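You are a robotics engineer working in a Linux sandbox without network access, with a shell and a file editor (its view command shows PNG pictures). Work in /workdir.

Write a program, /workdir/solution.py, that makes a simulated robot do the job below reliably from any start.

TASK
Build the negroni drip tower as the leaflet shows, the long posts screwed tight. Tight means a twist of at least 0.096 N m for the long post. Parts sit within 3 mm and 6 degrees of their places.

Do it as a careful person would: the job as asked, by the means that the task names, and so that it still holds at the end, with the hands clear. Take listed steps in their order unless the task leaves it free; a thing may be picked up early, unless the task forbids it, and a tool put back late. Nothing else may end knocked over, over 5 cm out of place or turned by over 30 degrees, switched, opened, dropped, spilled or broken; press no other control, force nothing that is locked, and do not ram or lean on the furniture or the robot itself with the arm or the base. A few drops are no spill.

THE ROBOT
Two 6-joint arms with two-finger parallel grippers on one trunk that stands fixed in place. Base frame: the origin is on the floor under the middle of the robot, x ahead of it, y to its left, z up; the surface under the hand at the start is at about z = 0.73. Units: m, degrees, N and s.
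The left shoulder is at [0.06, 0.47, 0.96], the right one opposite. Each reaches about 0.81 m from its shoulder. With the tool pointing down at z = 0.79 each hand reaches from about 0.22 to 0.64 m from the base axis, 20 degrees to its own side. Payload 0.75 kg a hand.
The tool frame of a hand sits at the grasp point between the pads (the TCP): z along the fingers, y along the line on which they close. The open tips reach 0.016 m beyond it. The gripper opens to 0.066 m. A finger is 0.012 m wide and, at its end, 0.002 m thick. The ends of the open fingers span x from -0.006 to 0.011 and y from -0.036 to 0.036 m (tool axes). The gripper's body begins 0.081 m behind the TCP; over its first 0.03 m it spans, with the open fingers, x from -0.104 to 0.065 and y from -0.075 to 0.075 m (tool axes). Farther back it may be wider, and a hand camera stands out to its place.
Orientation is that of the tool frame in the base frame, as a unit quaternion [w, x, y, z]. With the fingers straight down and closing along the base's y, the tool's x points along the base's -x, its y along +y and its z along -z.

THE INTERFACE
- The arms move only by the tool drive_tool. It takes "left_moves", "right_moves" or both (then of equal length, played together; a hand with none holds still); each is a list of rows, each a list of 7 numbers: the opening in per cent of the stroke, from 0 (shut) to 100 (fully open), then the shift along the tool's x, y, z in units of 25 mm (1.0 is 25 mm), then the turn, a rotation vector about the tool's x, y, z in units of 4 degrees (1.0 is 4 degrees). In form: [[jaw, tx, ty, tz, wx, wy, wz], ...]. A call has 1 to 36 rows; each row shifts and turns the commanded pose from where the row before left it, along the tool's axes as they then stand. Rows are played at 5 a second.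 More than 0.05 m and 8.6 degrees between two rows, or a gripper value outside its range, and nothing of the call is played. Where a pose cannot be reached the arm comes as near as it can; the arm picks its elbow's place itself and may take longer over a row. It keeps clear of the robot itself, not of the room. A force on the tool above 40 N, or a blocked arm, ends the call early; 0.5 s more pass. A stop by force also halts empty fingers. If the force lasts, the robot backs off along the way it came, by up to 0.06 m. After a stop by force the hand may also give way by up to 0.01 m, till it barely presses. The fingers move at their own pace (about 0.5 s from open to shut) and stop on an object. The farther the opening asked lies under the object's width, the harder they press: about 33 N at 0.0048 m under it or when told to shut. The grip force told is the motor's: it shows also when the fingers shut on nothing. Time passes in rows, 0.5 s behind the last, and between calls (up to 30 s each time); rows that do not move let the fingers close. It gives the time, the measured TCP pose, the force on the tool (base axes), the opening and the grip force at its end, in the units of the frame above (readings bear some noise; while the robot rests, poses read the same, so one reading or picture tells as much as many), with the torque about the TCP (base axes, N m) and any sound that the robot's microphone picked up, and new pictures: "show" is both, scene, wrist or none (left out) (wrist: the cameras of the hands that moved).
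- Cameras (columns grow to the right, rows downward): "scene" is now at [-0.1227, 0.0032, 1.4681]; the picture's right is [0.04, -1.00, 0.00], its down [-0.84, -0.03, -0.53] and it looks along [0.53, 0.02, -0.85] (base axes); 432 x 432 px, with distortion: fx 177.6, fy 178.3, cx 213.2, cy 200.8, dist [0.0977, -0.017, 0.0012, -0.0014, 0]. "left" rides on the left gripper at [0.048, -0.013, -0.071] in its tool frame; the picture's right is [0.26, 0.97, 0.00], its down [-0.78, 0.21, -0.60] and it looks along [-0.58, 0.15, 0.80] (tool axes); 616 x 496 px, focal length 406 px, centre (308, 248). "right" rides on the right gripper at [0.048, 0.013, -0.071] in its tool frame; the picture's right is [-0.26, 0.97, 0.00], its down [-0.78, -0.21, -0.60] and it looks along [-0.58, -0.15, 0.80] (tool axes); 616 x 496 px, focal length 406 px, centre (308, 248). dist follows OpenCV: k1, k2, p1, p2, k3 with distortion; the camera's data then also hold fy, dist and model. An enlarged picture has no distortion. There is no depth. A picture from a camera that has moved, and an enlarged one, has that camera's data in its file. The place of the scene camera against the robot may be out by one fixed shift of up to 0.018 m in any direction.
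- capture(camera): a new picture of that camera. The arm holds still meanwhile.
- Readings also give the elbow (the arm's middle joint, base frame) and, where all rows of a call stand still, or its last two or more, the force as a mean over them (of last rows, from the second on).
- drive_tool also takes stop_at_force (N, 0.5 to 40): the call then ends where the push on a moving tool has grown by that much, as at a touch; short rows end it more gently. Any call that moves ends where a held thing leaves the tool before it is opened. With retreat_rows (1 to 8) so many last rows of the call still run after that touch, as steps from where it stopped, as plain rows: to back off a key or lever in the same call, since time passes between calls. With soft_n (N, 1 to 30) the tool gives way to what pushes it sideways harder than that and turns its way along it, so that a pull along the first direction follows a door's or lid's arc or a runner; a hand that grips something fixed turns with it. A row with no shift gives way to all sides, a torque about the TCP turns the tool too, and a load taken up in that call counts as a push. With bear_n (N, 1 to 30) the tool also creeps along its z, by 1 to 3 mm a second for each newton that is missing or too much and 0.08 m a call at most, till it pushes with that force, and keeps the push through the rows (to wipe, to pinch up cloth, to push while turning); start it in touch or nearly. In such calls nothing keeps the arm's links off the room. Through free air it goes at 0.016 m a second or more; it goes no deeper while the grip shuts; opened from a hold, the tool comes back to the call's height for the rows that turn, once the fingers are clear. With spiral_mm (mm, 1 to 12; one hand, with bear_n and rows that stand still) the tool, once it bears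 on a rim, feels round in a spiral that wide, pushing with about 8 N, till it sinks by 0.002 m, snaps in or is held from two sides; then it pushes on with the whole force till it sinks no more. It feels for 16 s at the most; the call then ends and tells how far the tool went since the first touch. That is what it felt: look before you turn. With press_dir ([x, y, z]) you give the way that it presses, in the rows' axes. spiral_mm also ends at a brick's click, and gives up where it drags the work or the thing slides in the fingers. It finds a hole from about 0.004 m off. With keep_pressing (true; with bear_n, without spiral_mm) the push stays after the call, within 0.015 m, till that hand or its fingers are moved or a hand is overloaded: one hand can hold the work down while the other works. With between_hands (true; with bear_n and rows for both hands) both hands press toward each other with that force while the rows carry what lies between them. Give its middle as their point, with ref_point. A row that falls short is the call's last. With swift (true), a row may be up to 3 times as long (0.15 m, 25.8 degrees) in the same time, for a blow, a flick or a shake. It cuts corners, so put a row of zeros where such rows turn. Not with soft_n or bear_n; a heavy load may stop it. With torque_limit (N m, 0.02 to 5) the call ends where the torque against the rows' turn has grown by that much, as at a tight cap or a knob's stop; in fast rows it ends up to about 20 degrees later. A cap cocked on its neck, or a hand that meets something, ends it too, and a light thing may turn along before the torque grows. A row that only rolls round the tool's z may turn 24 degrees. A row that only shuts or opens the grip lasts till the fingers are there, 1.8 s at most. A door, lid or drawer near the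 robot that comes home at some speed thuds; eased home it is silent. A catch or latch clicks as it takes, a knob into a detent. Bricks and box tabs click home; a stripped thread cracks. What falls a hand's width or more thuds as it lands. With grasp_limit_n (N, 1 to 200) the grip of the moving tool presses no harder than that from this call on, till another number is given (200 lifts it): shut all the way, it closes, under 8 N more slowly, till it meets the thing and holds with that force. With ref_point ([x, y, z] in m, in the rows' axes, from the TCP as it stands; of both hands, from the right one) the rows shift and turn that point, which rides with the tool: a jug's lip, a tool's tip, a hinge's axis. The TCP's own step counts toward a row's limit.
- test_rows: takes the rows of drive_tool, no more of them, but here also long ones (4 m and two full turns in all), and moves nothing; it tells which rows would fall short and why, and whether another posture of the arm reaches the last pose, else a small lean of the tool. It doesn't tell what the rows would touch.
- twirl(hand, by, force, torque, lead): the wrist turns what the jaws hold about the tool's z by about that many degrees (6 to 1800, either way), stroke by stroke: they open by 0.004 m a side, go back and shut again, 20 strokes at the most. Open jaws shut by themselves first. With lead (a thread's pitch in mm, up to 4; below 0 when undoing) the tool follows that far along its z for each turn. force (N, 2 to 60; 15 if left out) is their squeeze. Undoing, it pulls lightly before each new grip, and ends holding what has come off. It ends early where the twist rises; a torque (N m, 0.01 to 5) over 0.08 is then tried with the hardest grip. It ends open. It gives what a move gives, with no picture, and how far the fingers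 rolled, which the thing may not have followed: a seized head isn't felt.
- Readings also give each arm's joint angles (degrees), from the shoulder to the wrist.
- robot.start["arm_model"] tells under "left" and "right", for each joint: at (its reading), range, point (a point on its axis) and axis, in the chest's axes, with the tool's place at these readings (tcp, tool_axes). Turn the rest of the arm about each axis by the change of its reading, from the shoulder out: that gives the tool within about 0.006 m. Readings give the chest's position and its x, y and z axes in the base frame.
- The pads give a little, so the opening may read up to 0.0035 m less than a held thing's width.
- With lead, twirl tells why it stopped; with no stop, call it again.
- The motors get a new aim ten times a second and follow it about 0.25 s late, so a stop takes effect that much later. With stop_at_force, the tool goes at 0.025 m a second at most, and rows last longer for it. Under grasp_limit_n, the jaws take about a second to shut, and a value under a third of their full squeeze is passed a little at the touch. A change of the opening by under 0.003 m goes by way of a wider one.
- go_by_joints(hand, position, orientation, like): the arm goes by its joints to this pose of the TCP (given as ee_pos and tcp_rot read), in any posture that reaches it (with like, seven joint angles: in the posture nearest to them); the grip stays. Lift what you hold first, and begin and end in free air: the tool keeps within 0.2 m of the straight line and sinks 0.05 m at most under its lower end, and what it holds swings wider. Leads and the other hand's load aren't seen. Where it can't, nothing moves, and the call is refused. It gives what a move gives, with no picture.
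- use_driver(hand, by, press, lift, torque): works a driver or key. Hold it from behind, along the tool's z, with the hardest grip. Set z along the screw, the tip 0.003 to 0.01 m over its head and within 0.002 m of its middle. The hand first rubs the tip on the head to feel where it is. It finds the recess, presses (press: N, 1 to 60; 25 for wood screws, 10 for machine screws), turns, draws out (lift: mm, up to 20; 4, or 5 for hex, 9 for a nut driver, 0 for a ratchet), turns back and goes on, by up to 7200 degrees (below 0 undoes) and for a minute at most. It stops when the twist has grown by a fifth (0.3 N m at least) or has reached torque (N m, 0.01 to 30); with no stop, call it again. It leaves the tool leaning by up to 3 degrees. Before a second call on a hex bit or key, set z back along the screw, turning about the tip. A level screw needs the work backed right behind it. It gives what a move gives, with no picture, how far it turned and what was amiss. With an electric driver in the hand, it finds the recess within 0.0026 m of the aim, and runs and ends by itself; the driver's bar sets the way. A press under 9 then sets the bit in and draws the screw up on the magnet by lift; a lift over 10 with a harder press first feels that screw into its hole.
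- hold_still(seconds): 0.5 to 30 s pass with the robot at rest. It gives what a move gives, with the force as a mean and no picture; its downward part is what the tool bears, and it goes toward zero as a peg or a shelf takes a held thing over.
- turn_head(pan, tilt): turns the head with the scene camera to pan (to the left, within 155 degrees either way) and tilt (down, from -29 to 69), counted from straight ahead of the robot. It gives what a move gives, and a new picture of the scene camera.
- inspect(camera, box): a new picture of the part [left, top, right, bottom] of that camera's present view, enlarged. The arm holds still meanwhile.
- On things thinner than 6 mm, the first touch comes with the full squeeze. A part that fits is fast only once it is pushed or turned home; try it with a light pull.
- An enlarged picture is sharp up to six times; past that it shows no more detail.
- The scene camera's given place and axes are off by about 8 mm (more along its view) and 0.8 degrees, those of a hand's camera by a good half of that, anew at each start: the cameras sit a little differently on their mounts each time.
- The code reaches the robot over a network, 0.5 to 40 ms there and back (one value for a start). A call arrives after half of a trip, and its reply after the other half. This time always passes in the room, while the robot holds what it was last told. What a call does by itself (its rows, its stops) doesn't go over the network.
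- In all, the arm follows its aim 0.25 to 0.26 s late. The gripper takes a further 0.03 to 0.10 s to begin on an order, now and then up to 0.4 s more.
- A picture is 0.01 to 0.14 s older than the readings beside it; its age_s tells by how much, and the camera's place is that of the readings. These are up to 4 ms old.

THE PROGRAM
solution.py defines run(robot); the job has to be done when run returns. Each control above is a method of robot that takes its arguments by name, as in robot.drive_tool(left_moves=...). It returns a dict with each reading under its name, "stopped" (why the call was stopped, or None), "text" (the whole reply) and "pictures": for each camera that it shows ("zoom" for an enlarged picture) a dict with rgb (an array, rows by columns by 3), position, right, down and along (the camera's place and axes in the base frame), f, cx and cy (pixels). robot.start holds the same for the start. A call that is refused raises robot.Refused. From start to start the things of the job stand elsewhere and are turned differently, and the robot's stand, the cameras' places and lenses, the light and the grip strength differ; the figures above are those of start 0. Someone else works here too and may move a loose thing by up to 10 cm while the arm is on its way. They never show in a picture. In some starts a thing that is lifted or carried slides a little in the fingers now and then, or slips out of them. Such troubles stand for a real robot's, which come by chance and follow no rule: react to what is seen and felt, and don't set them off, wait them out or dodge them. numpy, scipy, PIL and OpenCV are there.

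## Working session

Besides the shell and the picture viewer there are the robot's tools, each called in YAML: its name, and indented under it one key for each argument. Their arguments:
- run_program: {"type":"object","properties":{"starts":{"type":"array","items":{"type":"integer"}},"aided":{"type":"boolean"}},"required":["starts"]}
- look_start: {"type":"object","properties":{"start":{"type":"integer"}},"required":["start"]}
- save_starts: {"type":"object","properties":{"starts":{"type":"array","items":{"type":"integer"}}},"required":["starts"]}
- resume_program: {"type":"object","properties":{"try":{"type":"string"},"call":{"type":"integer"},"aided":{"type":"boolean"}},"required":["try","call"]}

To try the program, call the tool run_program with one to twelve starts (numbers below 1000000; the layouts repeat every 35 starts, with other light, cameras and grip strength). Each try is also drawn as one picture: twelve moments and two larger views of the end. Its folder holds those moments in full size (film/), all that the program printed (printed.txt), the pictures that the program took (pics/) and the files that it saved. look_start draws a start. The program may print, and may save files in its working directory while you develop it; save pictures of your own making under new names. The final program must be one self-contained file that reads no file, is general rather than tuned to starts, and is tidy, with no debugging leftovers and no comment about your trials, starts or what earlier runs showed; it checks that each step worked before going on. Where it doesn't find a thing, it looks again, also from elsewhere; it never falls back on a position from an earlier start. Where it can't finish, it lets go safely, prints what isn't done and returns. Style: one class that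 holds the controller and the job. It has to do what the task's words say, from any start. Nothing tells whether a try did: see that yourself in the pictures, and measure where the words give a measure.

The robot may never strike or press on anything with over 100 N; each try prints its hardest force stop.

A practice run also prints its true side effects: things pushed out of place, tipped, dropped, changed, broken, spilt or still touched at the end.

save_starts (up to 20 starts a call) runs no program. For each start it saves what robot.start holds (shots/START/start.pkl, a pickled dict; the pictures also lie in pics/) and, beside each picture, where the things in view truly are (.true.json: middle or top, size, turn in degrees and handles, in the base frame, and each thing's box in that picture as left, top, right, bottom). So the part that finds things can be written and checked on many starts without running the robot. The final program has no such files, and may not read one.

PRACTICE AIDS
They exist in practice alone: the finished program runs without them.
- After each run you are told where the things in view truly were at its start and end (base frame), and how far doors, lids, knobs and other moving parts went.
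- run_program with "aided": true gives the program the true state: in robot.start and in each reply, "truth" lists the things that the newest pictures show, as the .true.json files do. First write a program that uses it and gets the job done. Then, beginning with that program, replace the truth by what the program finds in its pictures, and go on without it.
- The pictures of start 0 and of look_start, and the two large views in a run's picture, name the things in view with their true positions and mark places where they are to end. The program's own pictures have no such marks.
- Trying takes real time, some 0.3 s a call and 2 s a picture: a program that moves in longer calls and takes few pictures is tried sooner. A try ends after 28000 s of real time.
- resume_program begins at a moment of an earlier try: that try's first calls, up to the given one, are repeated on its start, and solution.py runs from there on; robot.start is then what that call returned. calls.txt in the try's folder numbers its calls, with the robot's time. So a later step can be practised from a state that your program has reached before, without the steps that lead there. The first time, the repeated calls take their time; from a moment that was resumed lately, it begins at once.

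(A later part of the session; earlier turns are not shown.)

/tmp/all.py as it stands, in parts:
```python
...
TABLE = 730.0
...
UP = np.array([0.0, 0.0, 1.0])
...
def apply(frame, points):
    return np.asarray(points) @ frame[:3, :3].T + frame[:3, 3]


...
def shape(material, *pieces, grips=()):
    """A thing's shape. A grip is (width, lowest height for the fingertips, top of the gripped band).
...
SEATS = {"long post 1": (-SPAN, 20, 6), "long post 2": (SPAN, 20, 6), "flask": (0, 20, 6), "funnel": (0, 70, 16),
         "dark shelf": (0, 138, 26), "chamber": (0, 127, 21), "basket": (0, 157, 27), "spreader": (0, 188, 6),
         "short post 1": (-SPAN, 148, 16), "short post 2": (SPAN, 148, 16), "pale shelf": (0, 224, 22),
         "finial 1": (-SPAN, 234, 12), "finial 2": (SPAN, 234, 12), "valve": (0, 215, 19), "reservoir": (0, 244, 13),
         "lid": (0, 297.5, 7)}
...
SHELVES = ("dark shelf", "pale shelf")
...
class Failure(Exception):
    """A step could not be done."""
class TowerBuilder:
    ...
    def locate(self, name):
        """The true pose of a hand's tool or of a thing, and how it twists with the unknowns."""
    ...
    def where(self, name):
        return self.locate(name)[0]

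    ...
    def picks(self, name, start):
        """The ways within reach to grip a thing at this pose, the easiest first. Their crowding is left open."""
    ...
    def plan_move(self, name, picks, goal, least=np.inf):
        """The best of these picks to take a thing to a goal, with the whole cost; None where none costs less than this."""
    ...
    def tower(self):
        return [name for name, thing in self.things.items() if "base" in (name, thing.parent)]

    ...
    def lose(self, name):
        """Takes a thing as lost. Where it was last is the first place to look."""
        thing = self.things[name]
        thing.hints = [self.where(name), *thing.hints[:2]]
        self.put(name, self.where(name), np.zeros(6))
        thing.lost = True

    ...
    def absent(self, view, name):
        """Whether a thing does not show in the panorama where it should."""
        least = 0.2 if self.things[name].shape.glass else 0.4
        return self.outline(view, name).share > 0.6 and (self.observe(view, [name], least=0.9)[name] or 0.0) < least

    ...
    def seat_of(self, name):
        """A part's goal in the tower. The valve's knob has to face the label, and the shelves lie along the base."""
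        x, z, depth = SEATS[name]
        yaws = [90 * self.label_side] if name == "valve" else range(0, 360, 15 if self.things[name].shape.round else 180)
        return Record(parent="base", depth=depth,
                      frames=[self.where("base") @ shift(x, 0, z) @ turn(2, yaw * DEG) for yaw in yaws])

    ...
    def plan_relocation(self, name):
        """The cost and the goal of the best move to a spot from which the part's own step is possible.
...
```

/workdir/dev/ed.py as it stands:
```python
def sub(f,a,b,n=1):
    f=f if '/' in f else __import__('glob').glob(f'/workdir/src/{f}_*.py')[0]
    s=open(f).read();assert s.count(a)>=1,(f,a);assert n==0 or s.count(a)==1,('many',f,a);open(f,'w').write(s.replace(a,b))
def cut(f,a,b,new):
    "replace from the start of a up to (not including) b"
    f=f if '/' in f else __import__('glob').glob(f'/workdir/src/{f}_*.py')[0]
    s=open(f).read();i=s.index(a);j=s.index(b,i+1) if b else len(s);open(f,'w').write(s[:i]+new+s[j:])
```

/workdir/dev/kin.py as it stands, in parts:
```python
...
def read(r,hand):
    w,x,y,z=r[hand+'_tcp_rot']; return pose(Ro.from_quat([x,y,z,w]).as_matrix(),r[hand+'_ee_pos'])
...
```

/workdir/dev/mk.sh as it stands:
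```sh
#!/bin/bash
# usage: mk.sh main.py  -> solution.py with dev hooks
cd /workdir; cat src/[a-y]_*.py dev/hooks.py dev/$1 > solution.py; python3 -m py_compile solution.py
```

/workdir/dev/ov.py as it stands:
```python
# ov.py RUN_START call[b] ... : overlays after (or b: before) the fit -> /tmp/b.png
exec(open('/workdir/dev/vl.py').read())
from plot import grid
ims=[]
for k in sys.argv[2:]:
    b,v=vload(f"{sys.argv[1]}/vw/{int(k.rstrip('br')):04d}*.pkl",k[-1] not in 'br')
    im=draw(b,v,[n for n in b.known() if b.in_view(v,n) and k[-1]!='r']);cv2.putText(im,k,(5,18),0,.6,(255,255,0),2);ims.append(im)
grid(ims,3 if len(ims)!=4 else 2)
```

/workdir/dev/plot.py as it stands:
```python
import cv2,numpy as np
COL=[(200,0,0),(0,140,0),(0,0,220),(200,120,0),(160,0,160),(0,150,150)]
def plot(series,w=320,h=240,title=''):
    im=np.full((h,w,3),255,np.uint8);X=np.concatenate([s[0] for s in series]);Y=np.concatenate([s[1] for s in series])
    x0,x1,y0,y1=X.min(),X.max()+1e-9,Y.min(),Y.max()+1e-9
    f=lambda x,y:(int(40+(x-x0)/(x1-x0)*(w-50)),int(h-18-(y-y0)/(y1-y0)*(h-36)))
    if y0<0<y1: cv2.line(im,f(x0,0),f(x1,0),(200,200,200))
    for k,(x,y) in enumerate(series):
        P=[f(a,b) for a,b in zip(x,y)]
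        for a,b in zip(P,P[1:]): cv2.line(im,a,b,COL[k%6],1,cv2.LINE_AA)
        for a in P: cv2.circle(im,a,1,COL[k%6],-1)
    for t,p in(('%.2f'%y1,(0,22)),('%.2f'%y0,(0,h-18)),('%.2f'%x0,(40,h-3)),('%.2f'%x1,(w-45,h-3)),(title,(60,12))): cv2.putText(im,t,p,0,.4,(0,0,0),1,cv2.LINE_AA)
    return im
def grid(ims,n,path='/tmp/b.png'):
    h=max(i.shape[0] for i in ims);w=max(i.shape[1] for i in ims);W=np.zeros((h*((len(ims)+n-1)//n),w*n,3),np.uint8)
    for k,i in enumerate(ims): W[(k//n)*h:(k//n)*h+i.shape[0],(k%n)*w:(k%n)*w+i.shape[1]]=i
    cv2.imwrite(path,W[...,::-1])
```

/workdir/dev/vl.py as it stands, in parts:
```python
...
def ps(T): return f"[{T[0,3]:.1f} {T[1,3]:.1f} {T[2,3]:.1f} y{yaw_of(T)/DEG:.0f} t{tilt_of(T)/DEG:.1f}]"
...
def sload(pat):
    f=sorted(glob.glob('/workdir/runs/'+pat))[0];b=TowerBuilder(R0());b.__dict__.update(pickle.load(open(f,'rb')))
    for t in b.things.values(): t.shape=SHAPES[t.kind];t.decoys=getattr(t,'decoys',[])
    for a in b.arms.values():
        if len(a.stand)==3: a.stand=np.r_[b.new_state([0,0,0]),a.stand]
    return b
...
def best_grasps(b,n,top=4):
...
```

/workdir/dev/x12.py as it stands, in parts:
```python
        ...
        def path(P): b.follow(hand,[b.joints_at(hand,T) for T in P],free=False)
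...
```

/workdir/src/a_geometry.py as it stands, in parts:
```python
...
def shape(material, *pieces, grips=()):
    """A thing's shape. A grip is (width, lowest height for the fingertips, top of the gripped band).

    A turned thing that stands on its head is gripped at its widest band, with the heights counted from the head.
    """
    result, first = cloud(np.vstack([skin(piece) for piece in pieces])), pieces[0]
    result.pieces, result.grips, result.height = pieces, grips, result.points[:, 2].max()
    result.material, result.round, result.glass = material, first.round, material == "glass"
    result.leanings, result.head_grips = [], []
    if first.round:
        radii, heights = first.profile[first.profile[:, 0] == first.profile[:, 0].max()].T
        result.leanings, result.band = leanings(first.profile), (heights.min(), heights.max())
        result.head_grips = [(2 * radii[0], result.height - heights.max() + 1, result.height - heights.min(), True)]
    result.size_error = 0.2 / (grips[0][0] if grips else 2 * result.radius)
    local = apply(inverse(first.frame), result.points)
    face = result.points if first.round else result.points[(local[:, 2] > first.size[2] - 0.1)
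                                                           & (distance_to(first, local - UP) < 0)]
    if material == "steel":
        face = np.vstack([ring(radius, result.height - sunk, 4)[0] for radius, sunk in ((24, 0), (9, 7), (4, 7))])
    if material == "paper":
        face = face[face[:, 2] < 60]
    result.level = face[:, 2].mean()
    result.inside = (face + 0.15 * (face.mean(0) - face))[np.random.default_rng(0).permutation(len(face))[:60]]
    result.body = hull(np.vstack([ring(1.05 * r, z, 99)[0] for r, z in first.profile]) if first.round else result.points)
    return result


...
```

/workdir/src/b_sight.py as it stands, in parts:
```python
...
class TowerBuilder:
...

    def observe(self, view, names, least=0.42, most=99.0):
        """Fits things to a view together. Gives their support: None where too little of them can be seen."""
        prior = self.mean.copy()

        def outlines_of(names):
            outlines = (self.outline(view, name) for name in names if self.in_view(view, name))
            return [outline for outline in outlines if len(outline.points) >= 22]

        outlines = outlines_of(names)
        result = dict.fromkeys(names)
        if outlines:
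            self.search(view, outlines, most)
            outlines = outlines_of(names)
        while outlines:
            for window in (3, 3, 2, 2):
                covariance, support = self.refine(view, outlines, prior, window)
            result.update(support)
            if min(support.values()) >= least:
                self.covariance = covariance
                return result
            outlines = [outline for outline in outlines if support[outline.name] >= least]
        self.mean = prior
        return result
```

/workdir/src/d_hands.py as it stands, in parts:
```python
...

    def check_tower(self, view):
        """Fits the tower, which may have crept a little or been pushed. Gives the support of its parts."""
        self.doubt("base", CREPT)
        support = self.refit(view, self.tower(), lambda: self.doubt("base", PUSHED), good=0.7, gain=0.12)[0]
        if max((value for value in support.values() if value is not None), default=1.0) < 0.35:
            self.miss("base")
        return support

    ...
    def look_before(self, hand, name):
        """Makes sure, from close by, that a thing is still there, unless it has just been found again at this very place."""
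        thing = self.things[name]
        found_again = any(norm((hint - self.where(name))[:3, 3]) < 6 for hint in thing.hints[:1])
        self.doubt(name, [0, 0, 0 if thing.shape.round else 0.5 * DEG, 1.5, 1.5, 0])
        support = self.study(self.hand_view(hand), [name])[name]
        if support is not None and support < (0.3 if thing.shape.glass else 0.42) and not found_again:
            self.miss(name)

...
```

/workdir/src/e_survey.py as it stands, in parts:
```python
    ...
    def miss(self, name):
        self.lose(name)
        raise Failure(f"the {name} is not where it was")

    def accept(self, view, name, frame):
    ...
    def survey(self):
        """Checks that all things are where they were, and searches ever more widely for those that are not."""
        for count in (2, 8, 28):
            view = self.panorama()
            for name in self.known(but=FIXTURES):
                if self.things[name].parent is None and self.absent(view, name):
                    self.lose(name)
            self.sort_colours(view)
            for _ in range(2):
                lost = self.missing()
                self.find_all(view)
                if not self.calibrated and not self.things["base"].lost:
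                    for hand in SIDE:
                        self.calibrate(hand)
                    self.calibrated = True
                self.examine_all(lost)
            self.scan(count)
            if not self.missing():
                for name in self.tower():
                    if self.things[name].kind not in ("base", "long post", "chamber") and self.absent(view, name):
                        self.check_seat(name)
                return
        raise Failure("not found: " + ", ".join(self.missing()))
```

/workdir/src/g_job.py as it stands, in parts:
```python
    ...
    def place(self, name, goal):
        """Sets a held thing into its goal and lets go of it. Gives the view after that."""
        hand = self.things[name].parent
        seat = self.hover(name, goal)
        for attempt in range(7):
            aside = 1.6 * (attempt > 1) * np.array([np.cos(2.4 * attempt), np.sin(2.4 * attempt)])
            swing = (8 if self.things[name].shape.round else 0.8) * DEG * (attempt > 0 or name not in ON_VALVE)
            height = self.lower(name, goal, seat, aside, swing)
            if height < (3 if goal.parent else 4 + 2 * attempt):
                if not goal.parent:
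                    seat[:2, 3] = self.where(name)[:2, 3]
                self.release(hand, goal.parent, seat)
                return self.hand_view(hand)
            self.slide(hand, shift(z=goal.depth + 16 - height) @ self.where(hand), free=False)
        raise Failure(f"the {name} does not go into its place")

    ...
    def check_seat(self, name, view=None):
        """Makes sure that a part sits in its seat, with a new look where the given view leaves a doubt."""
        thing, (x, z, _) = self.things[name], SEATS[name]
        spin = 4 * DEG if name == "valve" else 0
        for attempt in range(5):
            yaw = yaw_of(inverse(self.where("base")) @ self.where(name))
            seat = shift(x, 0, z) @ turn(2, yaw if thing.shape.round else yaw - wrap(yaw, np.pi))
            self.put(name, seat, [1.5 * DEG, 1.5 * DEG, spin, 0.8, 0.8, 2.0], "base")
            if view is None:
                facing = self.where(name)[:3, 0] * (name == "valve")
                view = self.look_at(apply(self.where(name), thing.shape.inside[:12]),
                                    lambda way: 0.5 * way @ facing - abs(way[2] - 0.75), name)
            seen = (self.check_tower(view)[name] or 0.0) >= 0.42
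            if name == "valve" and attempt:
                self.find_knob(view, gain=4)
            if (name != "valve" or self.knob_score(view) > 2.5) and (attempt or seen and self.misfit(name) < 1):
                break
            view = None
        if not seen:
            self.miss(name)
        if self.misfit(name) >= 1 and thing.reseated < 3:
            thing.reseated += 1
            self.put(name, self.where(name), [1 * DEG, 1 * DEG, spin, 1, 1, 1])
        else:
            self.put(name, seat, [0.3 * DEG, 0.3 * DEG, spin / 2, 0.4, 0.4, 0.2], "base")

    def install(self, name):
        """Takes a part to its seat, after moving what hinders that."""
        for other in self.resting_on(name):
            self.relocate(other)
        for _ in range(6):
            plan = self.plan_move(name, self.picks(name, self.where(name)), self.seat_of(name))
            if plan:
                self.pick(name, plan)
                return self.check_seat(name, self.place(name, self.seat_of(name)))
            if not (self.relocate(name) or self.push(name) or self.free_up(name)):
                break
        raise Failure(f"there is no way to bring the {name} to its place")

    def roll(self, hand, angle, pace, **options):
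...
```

View /tmp/b.png

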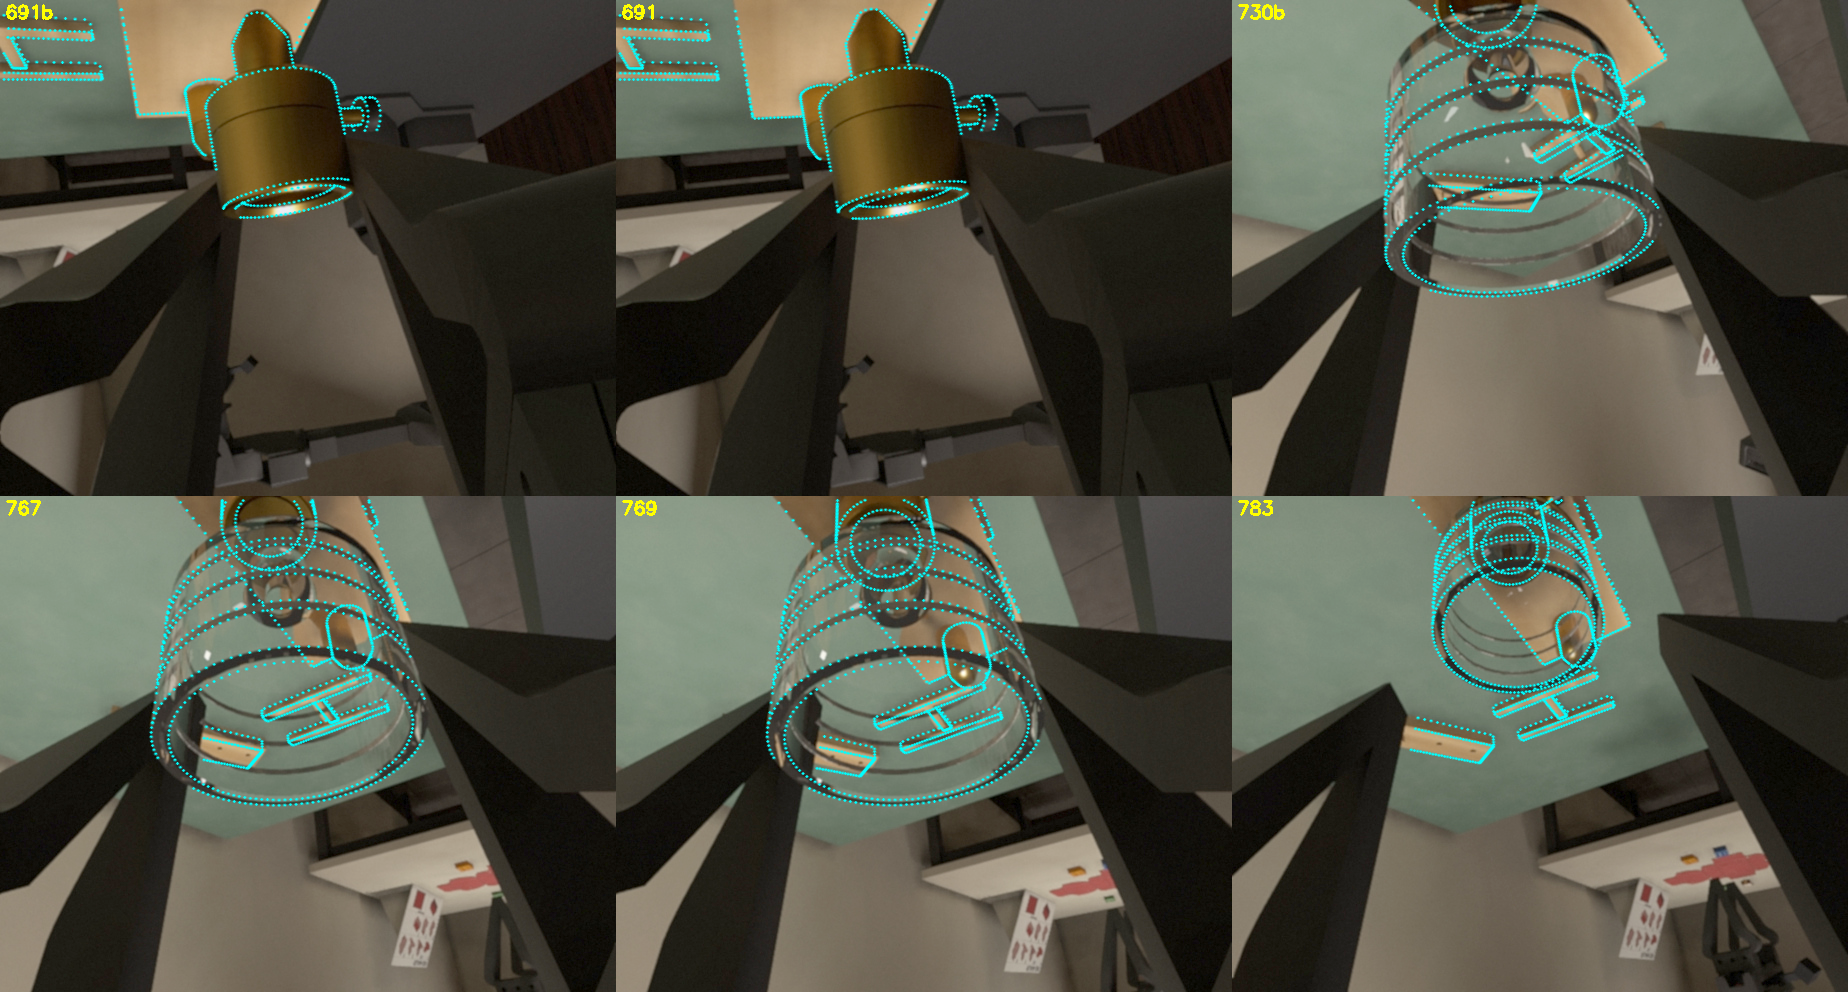

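```bash
cd /workdir && cp -r src /tmp/src_v9 && python3 - <<'E'
import sys;sys.path.insert(0,'dev')
from ed import *
sub('b',"""    def observe(self, view, names, least=0.42, most=99.0):""",'''    def keep_above_table(self, name):
        """Where a fit has left a loose thing sunk in the table, lifts it the way that its pose is least sure."""
        thing = self.things[name]
        for _ in range(3 if thing.parent is None else 0):
            frame, change = self.locate(name)
            lowest = min(apply(frame, thing.shape.body.points if thing.shape.radius > 90 else thing.shape.points), key=UP.dot)
            rise = np.r_[np.cross(lowest, UP), UP] @ change[:, thing.index]
            way = self.covariance[np.ix_(thing.index, thing.index)] @ rise
            self.mean[thing.index] += way * max(TABLE - lowest[2], 0) / (rise @ way + 0.1)

    def observe(self, view, names, least=0.42, most=99.0):''')
sub('b',"""            lowest = min(apply(frame, thing.shape.body.points if thing.shape.radius > 90 else thing.shape.points), key=UP.dot)
""","""            points = apply(frame, thing.shape.points)
            lowest = points[points[:, 2].argmin()]
""")
sub('b',"""                self.covariance = covariance
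                return result
""","""                self.covariance = covariance
                for outline in outlines:
                    self.keep_above_table(outline.name)
                return result
""")
sub('b',"for _ in range(3 if thing.parent is None else 0):","for _ in range(3 if thing.parent is None and name in SEATS else 0):")
sub('a',"""    result.leanings, result.head_grips = [], []
""","""    result.leanings, result.head_grips, result.least_support = [], [], 0.3 if result.glass else 0.42
""")
sub('d',"support < (0.3 if thing.shape.glass else 0.42) and","support < thing.shape.least_support and")
sub('g',"(self.check_tower(view)[name] or 0.0) >= 0.42","(self.check_tower(view)[name] or 0.0) >= thing.shape.least_support")
sub('d',"""        if max((value for value in support.values() if value is not None), default=1.0) < 0.35:
""","""        held = self.arms[view.camera].held
        through_glass = held and self.things[held].shape.glass
        if max((value for value in support.values() if value is not None), default=1.0) < (0.18 if through_glass else 0.35):
""")
sub('d',"""    def check_tower(self, view):""",'''    def uncovered(self):
        """The parts in the tower that have no other above them."""
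        parts = [name for name in SEATS if self.things[name].parent == "base"]
        return [name for k, name in enumerate(parts)
                if not any(name in SHELVES or other in SHELVES or SEATS[other][0] == SEATS[name][0] for other in parts[k + 1:])]

    def check_tower(self, view):''')
sub('e',"""                for name in self.tower():
                    if self.things[name].kind not in ("base", "long post", "chamber") and self.absent(view, name):
""","""                for name in self.uncovered():
                    if self.things[name].kind != "long post" and self.absent(view, name):
""")
sub('g',"""                break
        raise Failure(f"there is no way to bring the {name} to its place")""","""                break
        self.lose(name)
        raise Failure(f"there is no way to bring the {name} to its place")""")
E
python3 dev/lint.py; cat dev/lib.py | head -20; cat dev/x1.py
cat > /tmp/t1.py <<'E'
exec(open('/workdir/dev/vl.py').read())
for k in ('0651_install','0674_relocate'):
    b=sload(f'040_start22/st/{k}.pkl');n='finial 2'
    print(ps(b.where(n)));b.keep_above_table(n);print(ps(b.where(n)),apply(b.where(n),b.things[n].shape.points)[:,2].min(),apply(b.where(n),b.things[n].shape.centre))
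    p=b.plan_move(n,b.picks(n,b.where(n)),b.seat_of(n));print(p and p.cost, b.plan_relocation(n)[0]);print(b.uncovered())
    best_grasps(b,n)
E
OMP_NUM_THREADS=1 python3 /tmp/t1.py
```

```text
undefined set()
no attr set() unused methods set()
unused top set() lines 2369 long 0
import glob,pickle,sys,time,json
for _f in sorted(glob.glob('/workdir/src/[a-z]_*.py')): pass
exec(compile(''.join(open(f).read() for f in sorted(glob.glob('/workdir/src/[a-y]_*.py'))),'/tmp/all.py','exec'))
open('/tmp/all.py','w').write(''.join(open(f).read() for f in sorted(glob.glob('/workdir/src/[a-y]_*.py'))))
from plot import grid,plot
np.set_printoptions(precision=2,suppress=True,linewidth=220)
KIND={'tower base':'base','copper funnel':'funnel','infusion chamber':'chamber','peel basket':'basket','drip spreader':'spreader','drip valve':'valve','reservoir lid':'lid'}
def truthposes(truth):
    out={};n={}
    for t in truth:
        k=KIND.get(t['name'],t['name'])
        if k not in SHAPES: continue
        name=k
        if k in('long post','short post','finial'): n[k]=n.get(k,0)+1;name=f'{k} {n[k]}'
        T=shift(t['centre'][0]*1e3,t['centre'][1]*1e3,t['foot_top_z'][0]*1e3)@turn(2,t['yaw']*DEG)
        if k=='valve': T=T@turn(2,-np.pi/2)@shift(-5.5)
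        out[name]=T
    return out
def draw(b,view,names,gamma=.7,zoom=1):
    im=cv2.resize((255*(view.rgb/255.)**gamma).astype(np.uint8),None,fx=zoom,fy=zoom,interpolation=cv2.INTER_CUBIC)
# x1.py RUN:call:name ... : redo an examine view as a stray -> /tmp/b.png
exec(open('/workdir/dev/vl.py').read())
from plot import grid
ims=[];old=TowerBuilder.evidence
def ev(s,v,o,*a):
    r=old(s,v,o,*a)
    if not a: print('   ev t%.0f %.0f/%d'%(tilt_of(s.where(o.name))/DEG,r,len(o.points)),end='')
    return r
TowerBuilder.evidence=ev
for a in sys.argv[1:]:
    run,k,n=a.split(':');n=n.replace('_',' ');b,v=vload(f"{run}/vw/{int(k):04d}*.pkl");T=b.where(n);th=b.things[n]
    th.hints=th.hints or [T];th.lost=True;b.observe(v,b.boards(),least=.6);b.sort_colours(v);t=time.process_time();print(a,end='');b.find(v,[n],near=T)
    print('  ->',th.lost,ps(b.where(n)),'%.0fs'%(time.process_time()-t),flush=True)
    im=crop(b,v,draw(b,v,[n],zoom=1 if 'post' in n else 1.5),n,150,1 if 'post' in n else 1.5);cv2.putText(im,a[4:],(5,14),0,.45,(255,255,0),1);ims.append(im)
grid(ims,6)
[528.5 395.7 733.5 y-23 t88.9]
[527.8 395.0 739.2 y58 t91.4] 729.9990627224912 [522.22 406.74 739.06]
16.021216650952802 22.18674807983335
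['finial 1']
   25.0 left (75, 0, 0, 0, False) [ -1.  38.  98.  27.  39. -85.] [ 6. 41. 54.] 33 [(3, 0, 'table'), (3, 1, 'table')]
   24.6 left (-75, 0, 0, 0, False) [-2. 38. 99. 27. 39. 94.] [ 6. 41. 54.] 33 [(3, 0, 'table'), (3, 1, 'table')]
   27.0 left (90, 0, 0, 0, False) [  5.  41.  91.   5.  48. -62.] [ 6. 40. 50.] 33 [(3, 0, 'table'), (3, 1, 'table')]
   27.5 left (-90, 0, 0, 0, False) [  5.  40.  92.   5.  47. 117.] [ 6. 39. 50.] 33 [(3, 0, 'table'), (3, 1, 'table')]
[503.0 419.5 731.8 y-5 t86.9]
[502.4 418.6 738.8 y21 t89.9] 729.9997990661028 [497.23 430.54 738.98]
16.197904841729898 22.083499170985622
['finial 1']
   23.4 left (-75, 0, 0, 0, False) [ -4.  35. 104.  26.  37.  90.] [ 6. 42. 58.] 33 [(3, 0, 'table'), (3, 1, 'table')]
   23.7 left (75, 0, 0, 0, False) [ -3.  35. 104.  26.  38. -89.] [ 6. 40. 58.] 33 [(3, 0, 'table'), (3, 1, 'table')]
   30.5 left (-90, 0, 0, 0, False) [  2.  37.  99.   3.  44. 115.] [ 6. 42. 52.] 33 [(3, 0, 'table'), (3, 1, 'table')]
   30.3 left (90, 0, 0, 0, False) [  3.  38.  98.   3.  45. -64.] [ 6. 41. 50.] 33 [(3, 0, 'table'), (3, 1, 'table')]
```

```bash
cd /workdir && python3 - <<'E'
import sys;sys.path.insert(0,'dev')
from ed import *
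sub('e',"""self.things[name].kind != "long post" and self.absent""","""self.things[name].kind not in ("long post", "chamber") and self.absent""")
E
cat dev/j2.py; grep -h "^  seat\|^  see" runs/040_start2*/log.txt | grep -B1 "^  seat.* \(flask\|chamber\|reservoir\) " | grep -o "\(flask\|chamber\|reservoir\):[0-9.]*" | sort | tr '\n' ' '
```

```text
MOST_TROUBLES=14
class Clumsy(Dev):
    def grip(s,name,hand):
        super().grip(name,hand)
        s.fuse=int(s.dice.integers(3,42)) if name not in s.dropped and s.dice.random()<.25 else None
        s.dropped.append(name)
    def drive(s,hand,commands,**k):
        a=s.arms[hand]
        if a.held and s.fuse is not None and not k:
            if s.fuse<len(commands)-1:
                n,s.fuse=s.fuse,None
                if n: super().drive(hand,commands[:n])
                say('!! DROP',a.held,ps(s.where(a.held)));a.jaw=min(a.width+7,OPEN);super().drive(hand,commands[n:n+2]);s.set_jaw(hand,0)
                raise Failure('injected drop')
            s.fuse-=len(commands)
        return super().drive(hand,commands,**k)
def run(robot):
    b=Clumsy(Spy(robot));t0=time.time();b.dice=np.random.default_rng(int(abs(robot.start['left_ee_pos'][0]*1e5+robot.start['right_ee_pos'][1]*1e4)));b.dropped=[];b.fuse=None
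    try: b.build()
    except Exception: say(traceback.format_exc());print(traceback.format_exc()[-400:])
    finish(b,t0)
chamber:0.63 chamber:0.63 chamber:0.65 chamber:0.67 chamber:0.69 chamber:0.69 chamber:0.71 chamber:0.77 flask:0.28 flask:0.58 flask:0.69 flask:0.74 flask:0.79 flask:0.79 flask:0.81 flask:0.81 flask:0.81 reservoir:0.59 reservoir:0.70 reservoir:0.71 reservoir:0.76 reservoir:0.76 reservoir:0.78 reservoir:0.79 reservoir:0.80 
```

```bash
cd /workdir && grep -B7 "^  seat.* flask " runs/040_start2*/log.txt | grep -v "  go" | grep -B4 -A2 "flask:0.28" | cut -c1-200; grep -A28 "lower 379 flask" runs/040_start23/log.txt | cut -c1-170
```

```text
  lower 379 flask 3.1
  go 380 r 2 q [65 51 51  0 80 27] err [ 0.62 -1.   -3.49] 0.47 F [ 1.5  3.1 -5.1] gap 22.5
  see 381 right flask:0.85/0.0
  see 381 right flask:0.89/0.3
  see 381 right base:0.75/0.5 longpost1:0.93/0.6
  go 382 r 1 q [65 50 52  0 79 26] err [ 1.48 -1.44 -2.61] 0.71 F [ 7.3 16.9 -3.4] gap 22.5
  see 383 right flask:0.84/0.0
  see 383 right flask:0.88/0.2
  see 383 right base:0.76/0.1 longpost1:0.91/0.1
  go 384 r 1 q [65 51 53  0 78 26] err [ 0.52 -1.59 -2.05] 0.13 F [ 4.7  9.9 -3.6] gap 22.5
  go 385 r 1 q [65 51 53  0 78 26] err [ 0.42 -0.5   0.18] 0.34 F [ -5.6 -12.6  -0.4] gap 22.5
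  go 386 r 16 q [65 52 54  0 76 26] err [0.8  0.04 3.6 ] 1.75 F [-3.6 -6.1 10.3] gap 22.5
  see 387 right flask:0.82/0.0
  see 387 right flask:0.79/0.2
  go 388 r 16 q [65 52 53  0 76 26] err [0.21 0.07 3.72] 1.73 F [ 0.8  4.8 12.5] gap 22.5
  see 389 right flask:0.74/0.0
  see 389 right flask:0.78/0.6
  lower 389 flask 2.7
  go 391 r 8 q [65 48 49  0 85 27] err [ 1.   -0.43  0.39] 0.32 F [ 0.9  2.6 -4.1] gap 38.6
  see 392 right base:0.71/0.5 longpost1:0.98/0.6 flask:0.78/3.9
  misfit flask 1.53 [-0.3 0.1 3.8 y-60 t0.3]
  go 393 r 25 q [ 77  33  74 -13  68  73] err [-1.05  0.72  2.35] 0.38 F [-0.1  1.4  3.2] gap 65.7
  see 394 right base:0.60/0.1 rack:0.97/0.0 longblock:0.84/0.0
  see 394 right base:0.60/0.3 longpost1:0.85/0.1 longpost2:0.69/0.7 flask:0.59/1.6
  see 394 right base:0.69/0.2 longpost1:0.83/0.1 longpost2:0.73/0.6 flask:0.58/1.6
  seat 394 flask [287.2 26.3 749.6 y26 t0.1]
install['funnel'] call 394 t=983.0 cpu=106
  go 396 r 51 q [ -5 -21 114   0  87   0] err [ 0.65 -0.38  1.52] 0.35 F [ 5.2 -0.1  1.2] gap 65.7
  go 398 l 46 q [ 41  50  66   2  27 -10] err [-4.08 -1.43 -3.16] 0.63 F [-10.    7.6   2.9] gap 45.6
```

```bash
cd /workdir && grep -B9 "^  seat.* flask " runs/040_start25/log.txt | cut -c1-200; grep -l "flask:0.28" runs/040_start2*/log.txt; grep -A3 -B6 "flask:0.28" runs/040_start2*/log.txt | cut -c1-220 | head -30; OMP_NUM_THREADS=1 python3 dev/ov.py 040_start23 379 389 392 394 392r 394r
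```

```text
  go 329 r 1 q [ 54  40  79  28  38 -59] err [-0.22 -1.57 -1.89] 0.74 F [-5.6 -6.8  0.5] gap 23.2
  go 330 r 1 q [ 54  40  79  28  38 -59] err [0.68 1.03 0.81] 0.44 F [-1.8 -2.3  2.7] gap 23.2
  go 331 r 16 q [ 54  41  80  29  37 -60] err [-0.18 -0.36  1.78] 0.25 F [-4.7 -6.4  2.7] gap 23.2
  see 332 right flask:0.81/0.1
  see 332 right flask:0.90/0.6
  slid 332 flask [0.4 1.8 74.6 y75 t148.9]
  lower 332 flask 1.0
  go 334 r 8 q [ 52  32  86  29  40 -61] err [0.46 0.22 2.4 ] 0.41 F [ 7.3  8.7 -3.9] gap 39.1
  see 335 right base:0.71/0.2 longpost1:0.87/0.2 longpost2:1.00/0.1 flask:0.81/1.6
  seat 335 flask [350.2 46.0 749.7 y-167 t0.1]
runs/040_start24/log.txt
runs/040_start25/log.txt
runs/040_start27/log.txt
runs/040_start24/log.txt-  see 19 scene lid:0.82/1.1
runs/040_start24/log.txt-  see 19 scene valve:0.73/0.6
runs/040_start24/log.txt-  see 19 scene funnel:0.84/0.5
runs/040_start24/log.txt-  see 19 scene basket:0.75/1.2
runs/040_start24/log.txt-  see 19 scene reservoir:0.63/0.9
runs/040_start24/log.txt-  see 19 scene chamber:0.56/0.3
runs/040_start24/log.txt:  see 19 scene flask:0.28/0.8
runs/040_start24/log.txt-  see 19 scene shelfrest:0.55/0.5
runs/040_start24/log.txt-  find_all 19 missing []
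runs/040_start24/log.txt-  go 20 l 34 q [33 25 74 10 66 23] err [ 0.54  0.47 -0.38] 0.32 F [-8.6  5.5 -0.8] gap 65.9
--
runs/040_start25/log.txt-  go 405 l 5 q [56 37 65  0 78  3] err [0.06 0.15 4.47] 0.38 F [ 0.7 -1.6 13. ] gap 46.4
runs/040_start25/log.txt-  see 406 left chamber:0.75/0.0
runs/040_start25/log.txt-  see 406 left chamber:0.81/0.8
runs/040_start25/log.txt-  lower 406 chamber 1.4
runs/040_start25/log.txt-  go 408 l 8 q [56 36 57  0 88  3] err [ 0.31 -0.36 -2.45] 0.32 F [ 3.1 -3.3 -3.3] gap 63.5
runs/040_start25/log.txt-  see 409 left base:0.93/0.4 longpost1:0.50/0.4 flask:0.25/0.4 funnel:0.33/0.4 darkshelf:0.71/0.4 chamber:0.62/1.7
runs/040_start25/log.txt:  see 409 left base:0.93/0.6 longpost1:0.40/0.6 flask:0.28/0.6 funnel:0.42/0.6 darkshelf:0.69/0.6 chamber:0.63/2.4
runs/040_start25/log.txt-  seat 409 chamber [350.3 46.2 856.7 y-32 t0.1]
runs/040_start25/log.txt-install['basket'] call 409 t=970.3 cpu=114
runs/040_start25/log.txt-  go 411 l 41 q [ -5 -21 114   0  87   0] err [ 0.15 -1.62 -2.18] 0.19 F [ 7.  -0.4  2.4] gap 63.5
--
runs/040_start27/log.txt-  see 40 right leaflet:1.00/0.2 chamber:0.27/0.3
runs/040_start27/log.txt-  go 42 r 37 q [  37   24   90  -29   76 -113] err [-0.63  0.9  -0.14] 0.05 F [ 7.9  4.6 -2.8] gap 66.0
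runs/040_start27/log.txt-  see 43 right longblock:0.80/2.6 smallblock:0.88/3.2
runs/040_start27/log.txt-  see 43 right spreader:0.95/0.2 reservoir:0.54/0.3 lid:0.88/0.3
runs/040_start27/log.txt-  go 44 r 14 q [ 38  24  93  33  43 -53] err [-0.47 -0.34  0.4 ] 0.17 F [ 8.   6.5 -1.3] gap 66.0
runs/040_start27/log.txt-  see 45 right base:0.85/0.5 rack:0.93/0.2 paleshelf:0.93/0.3
runs/040_start27/log.txt:  see 45 right longpost1:0.82/0.0 longpost2:0.59/0.0 flask:0.28/0.2 funnel:0.73/0.3 shortpost1:0.71/0.1 shortpost2:0.82/0.4 finial2:0.82/0.1
runs/040_start27/log.txt-  go 46 r 29 q [ -21   14  109   30   66 -150] err [-0.18 -0.85 -2.2 ] 0.25 F [ 8.2 -1.8 -3. ] gap 66.0
```

View /tmp/b.png

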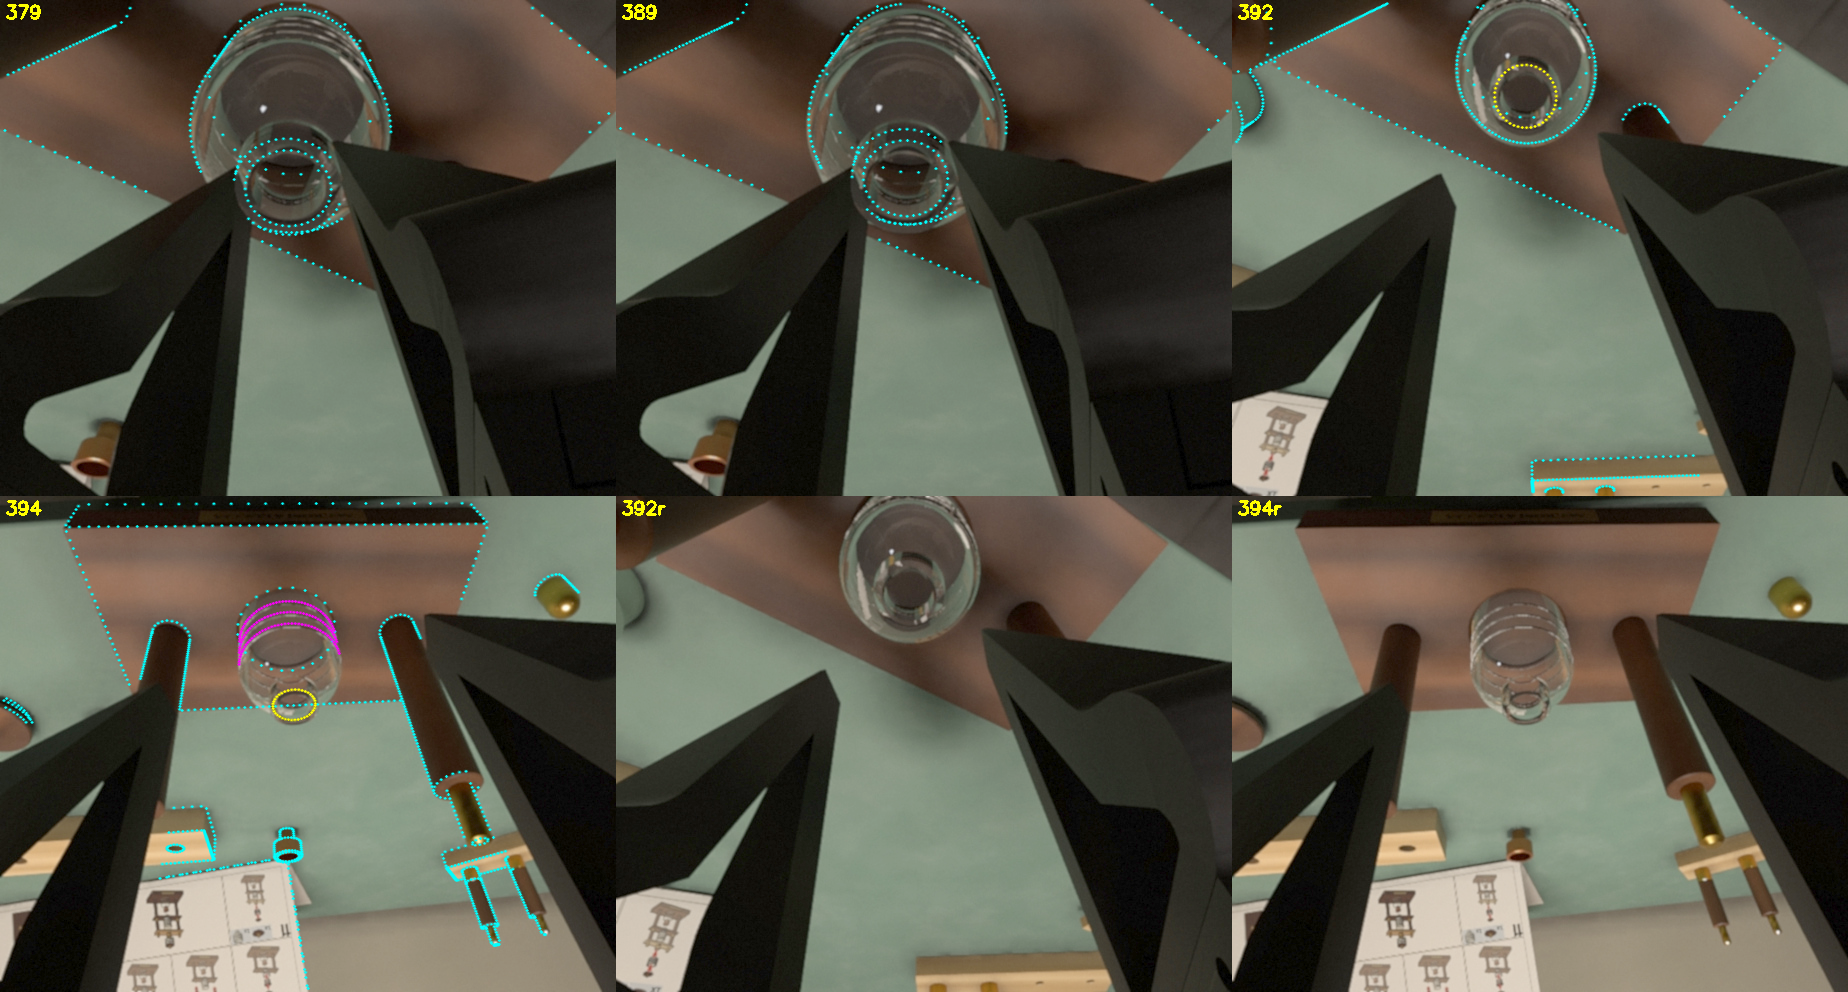

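```bash
cd /workdir && python3 - <<'E'
import glob,re,collections
D=collections.defaultdict(list)
for f in sorted(glob.glob('runs/03[6-9]_*/log.txt')+glob.glob('runs/040_*/log.txt')):
    cur=None
    for l in open(f):
        if re.match(r'(install|relocate|put_down)\[',l): cur=l.split('[')[0]
        m=re.match(r'  lower \d+ (.*) (-?[\d.]+)$',l)
        if m and cur=='install': D[m[1].rstrip(' 12')].append(float(m[2]))
for k,v in D.items():
    v=sorted(v);print(k,len(v),'min',v[0],'med',v[len(v)//2],'top',v[-9:])
E
```

```text
spreader 22 min -0.7 med -0.0 top [-0.0, 0.1, 0.2, 0.2, 0.3, 0.6, 0.7, 0.8, 1.8]
short post 50 min 0.1 med 0.7 top [1.0, 1.0, 1.1, 1.2, 1.5, 10.8, 10.8, 11.6, 12.2]
pale shelf 24 min 0.1 med 0.8 top [0.9, 1.0, 1.0, 1.0, 1.1, 1.2, 1.3, 1.8, 19.7]
finial 51 min -1.8 med -0.0 top [1.7, 1.8, 6.8, 7.0, 7.2, 7.3, 7.8, 9.6, 9.8]
long post 61 min -1.0 med 0.1 top [6.6, 6.7, 6.7, 6.8, 6.8, 6.8, 6.8, 6.9, 16.6]
flask 31 min -0.1 med 1.1 top [3.1, 3.9, 5.2, 14.3, 19.5, 21.7, 24.6, 24.7, 38.7]
funnel 25 min -0.2 med 0.2 top [0.3, 0.4, 0.4, 0.5, 0.6, 11.4, 11.9, 12.2, 15.8]
dark shelf 22 min -0.3 med -0.1 top [-0.0, 0.0, 0.0, 0.1, 0.1, 0.2, 0.2, 0.3, 0.3]
chamber 26 min -0.7 med 1.2 top [1.4, 1.4, 1.4, 1.5, 1.5, 16.9, 17.6, 18.0, 19.5]
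basket 26 min -2.1 med -0.6 top [-0.3, 0.2, 0.3, 0.4, 0.7, 22.1, 22.2, 22.8, 24.4]
reservoir 22 min -1.2 med -0.1 top [0.0, 0.1, 0.2, 0.2, 0.3, 0.3, 0.4, 0.4, 1.6]
lid 23 min -0.4 med 0.4 top [0.8, 0.8, 0.9, 1.0, 1.1, 1.3, 1.9, 4.6, 6.5]
valve 24 min -1.7 med 0.5 top [0.8, 0.9, 0.9, 1.3, 1.5, 1.8, 14.8, 19.6, 19.7]
```

```bash
cd /workdir && python3 - <<'E'
import sys;sys.path.insert(0,'dev')
from ed import *
sub('g',"if height < (3 if goal.parent else 4 + 2 * attempt):","if height < (3 + 0.35 * attempt if goal.parent else 4 + 2 * attempt):")
E
python3 dev/lint.py; dev/mk.sh j2.py; rm -rf runs/0[0-2]*_start*/pics runs/03[0-5]_start*/pics
```

```text
undefined set()
no attr set() unused methods set()
unused top set() lines 2369 long 0
```

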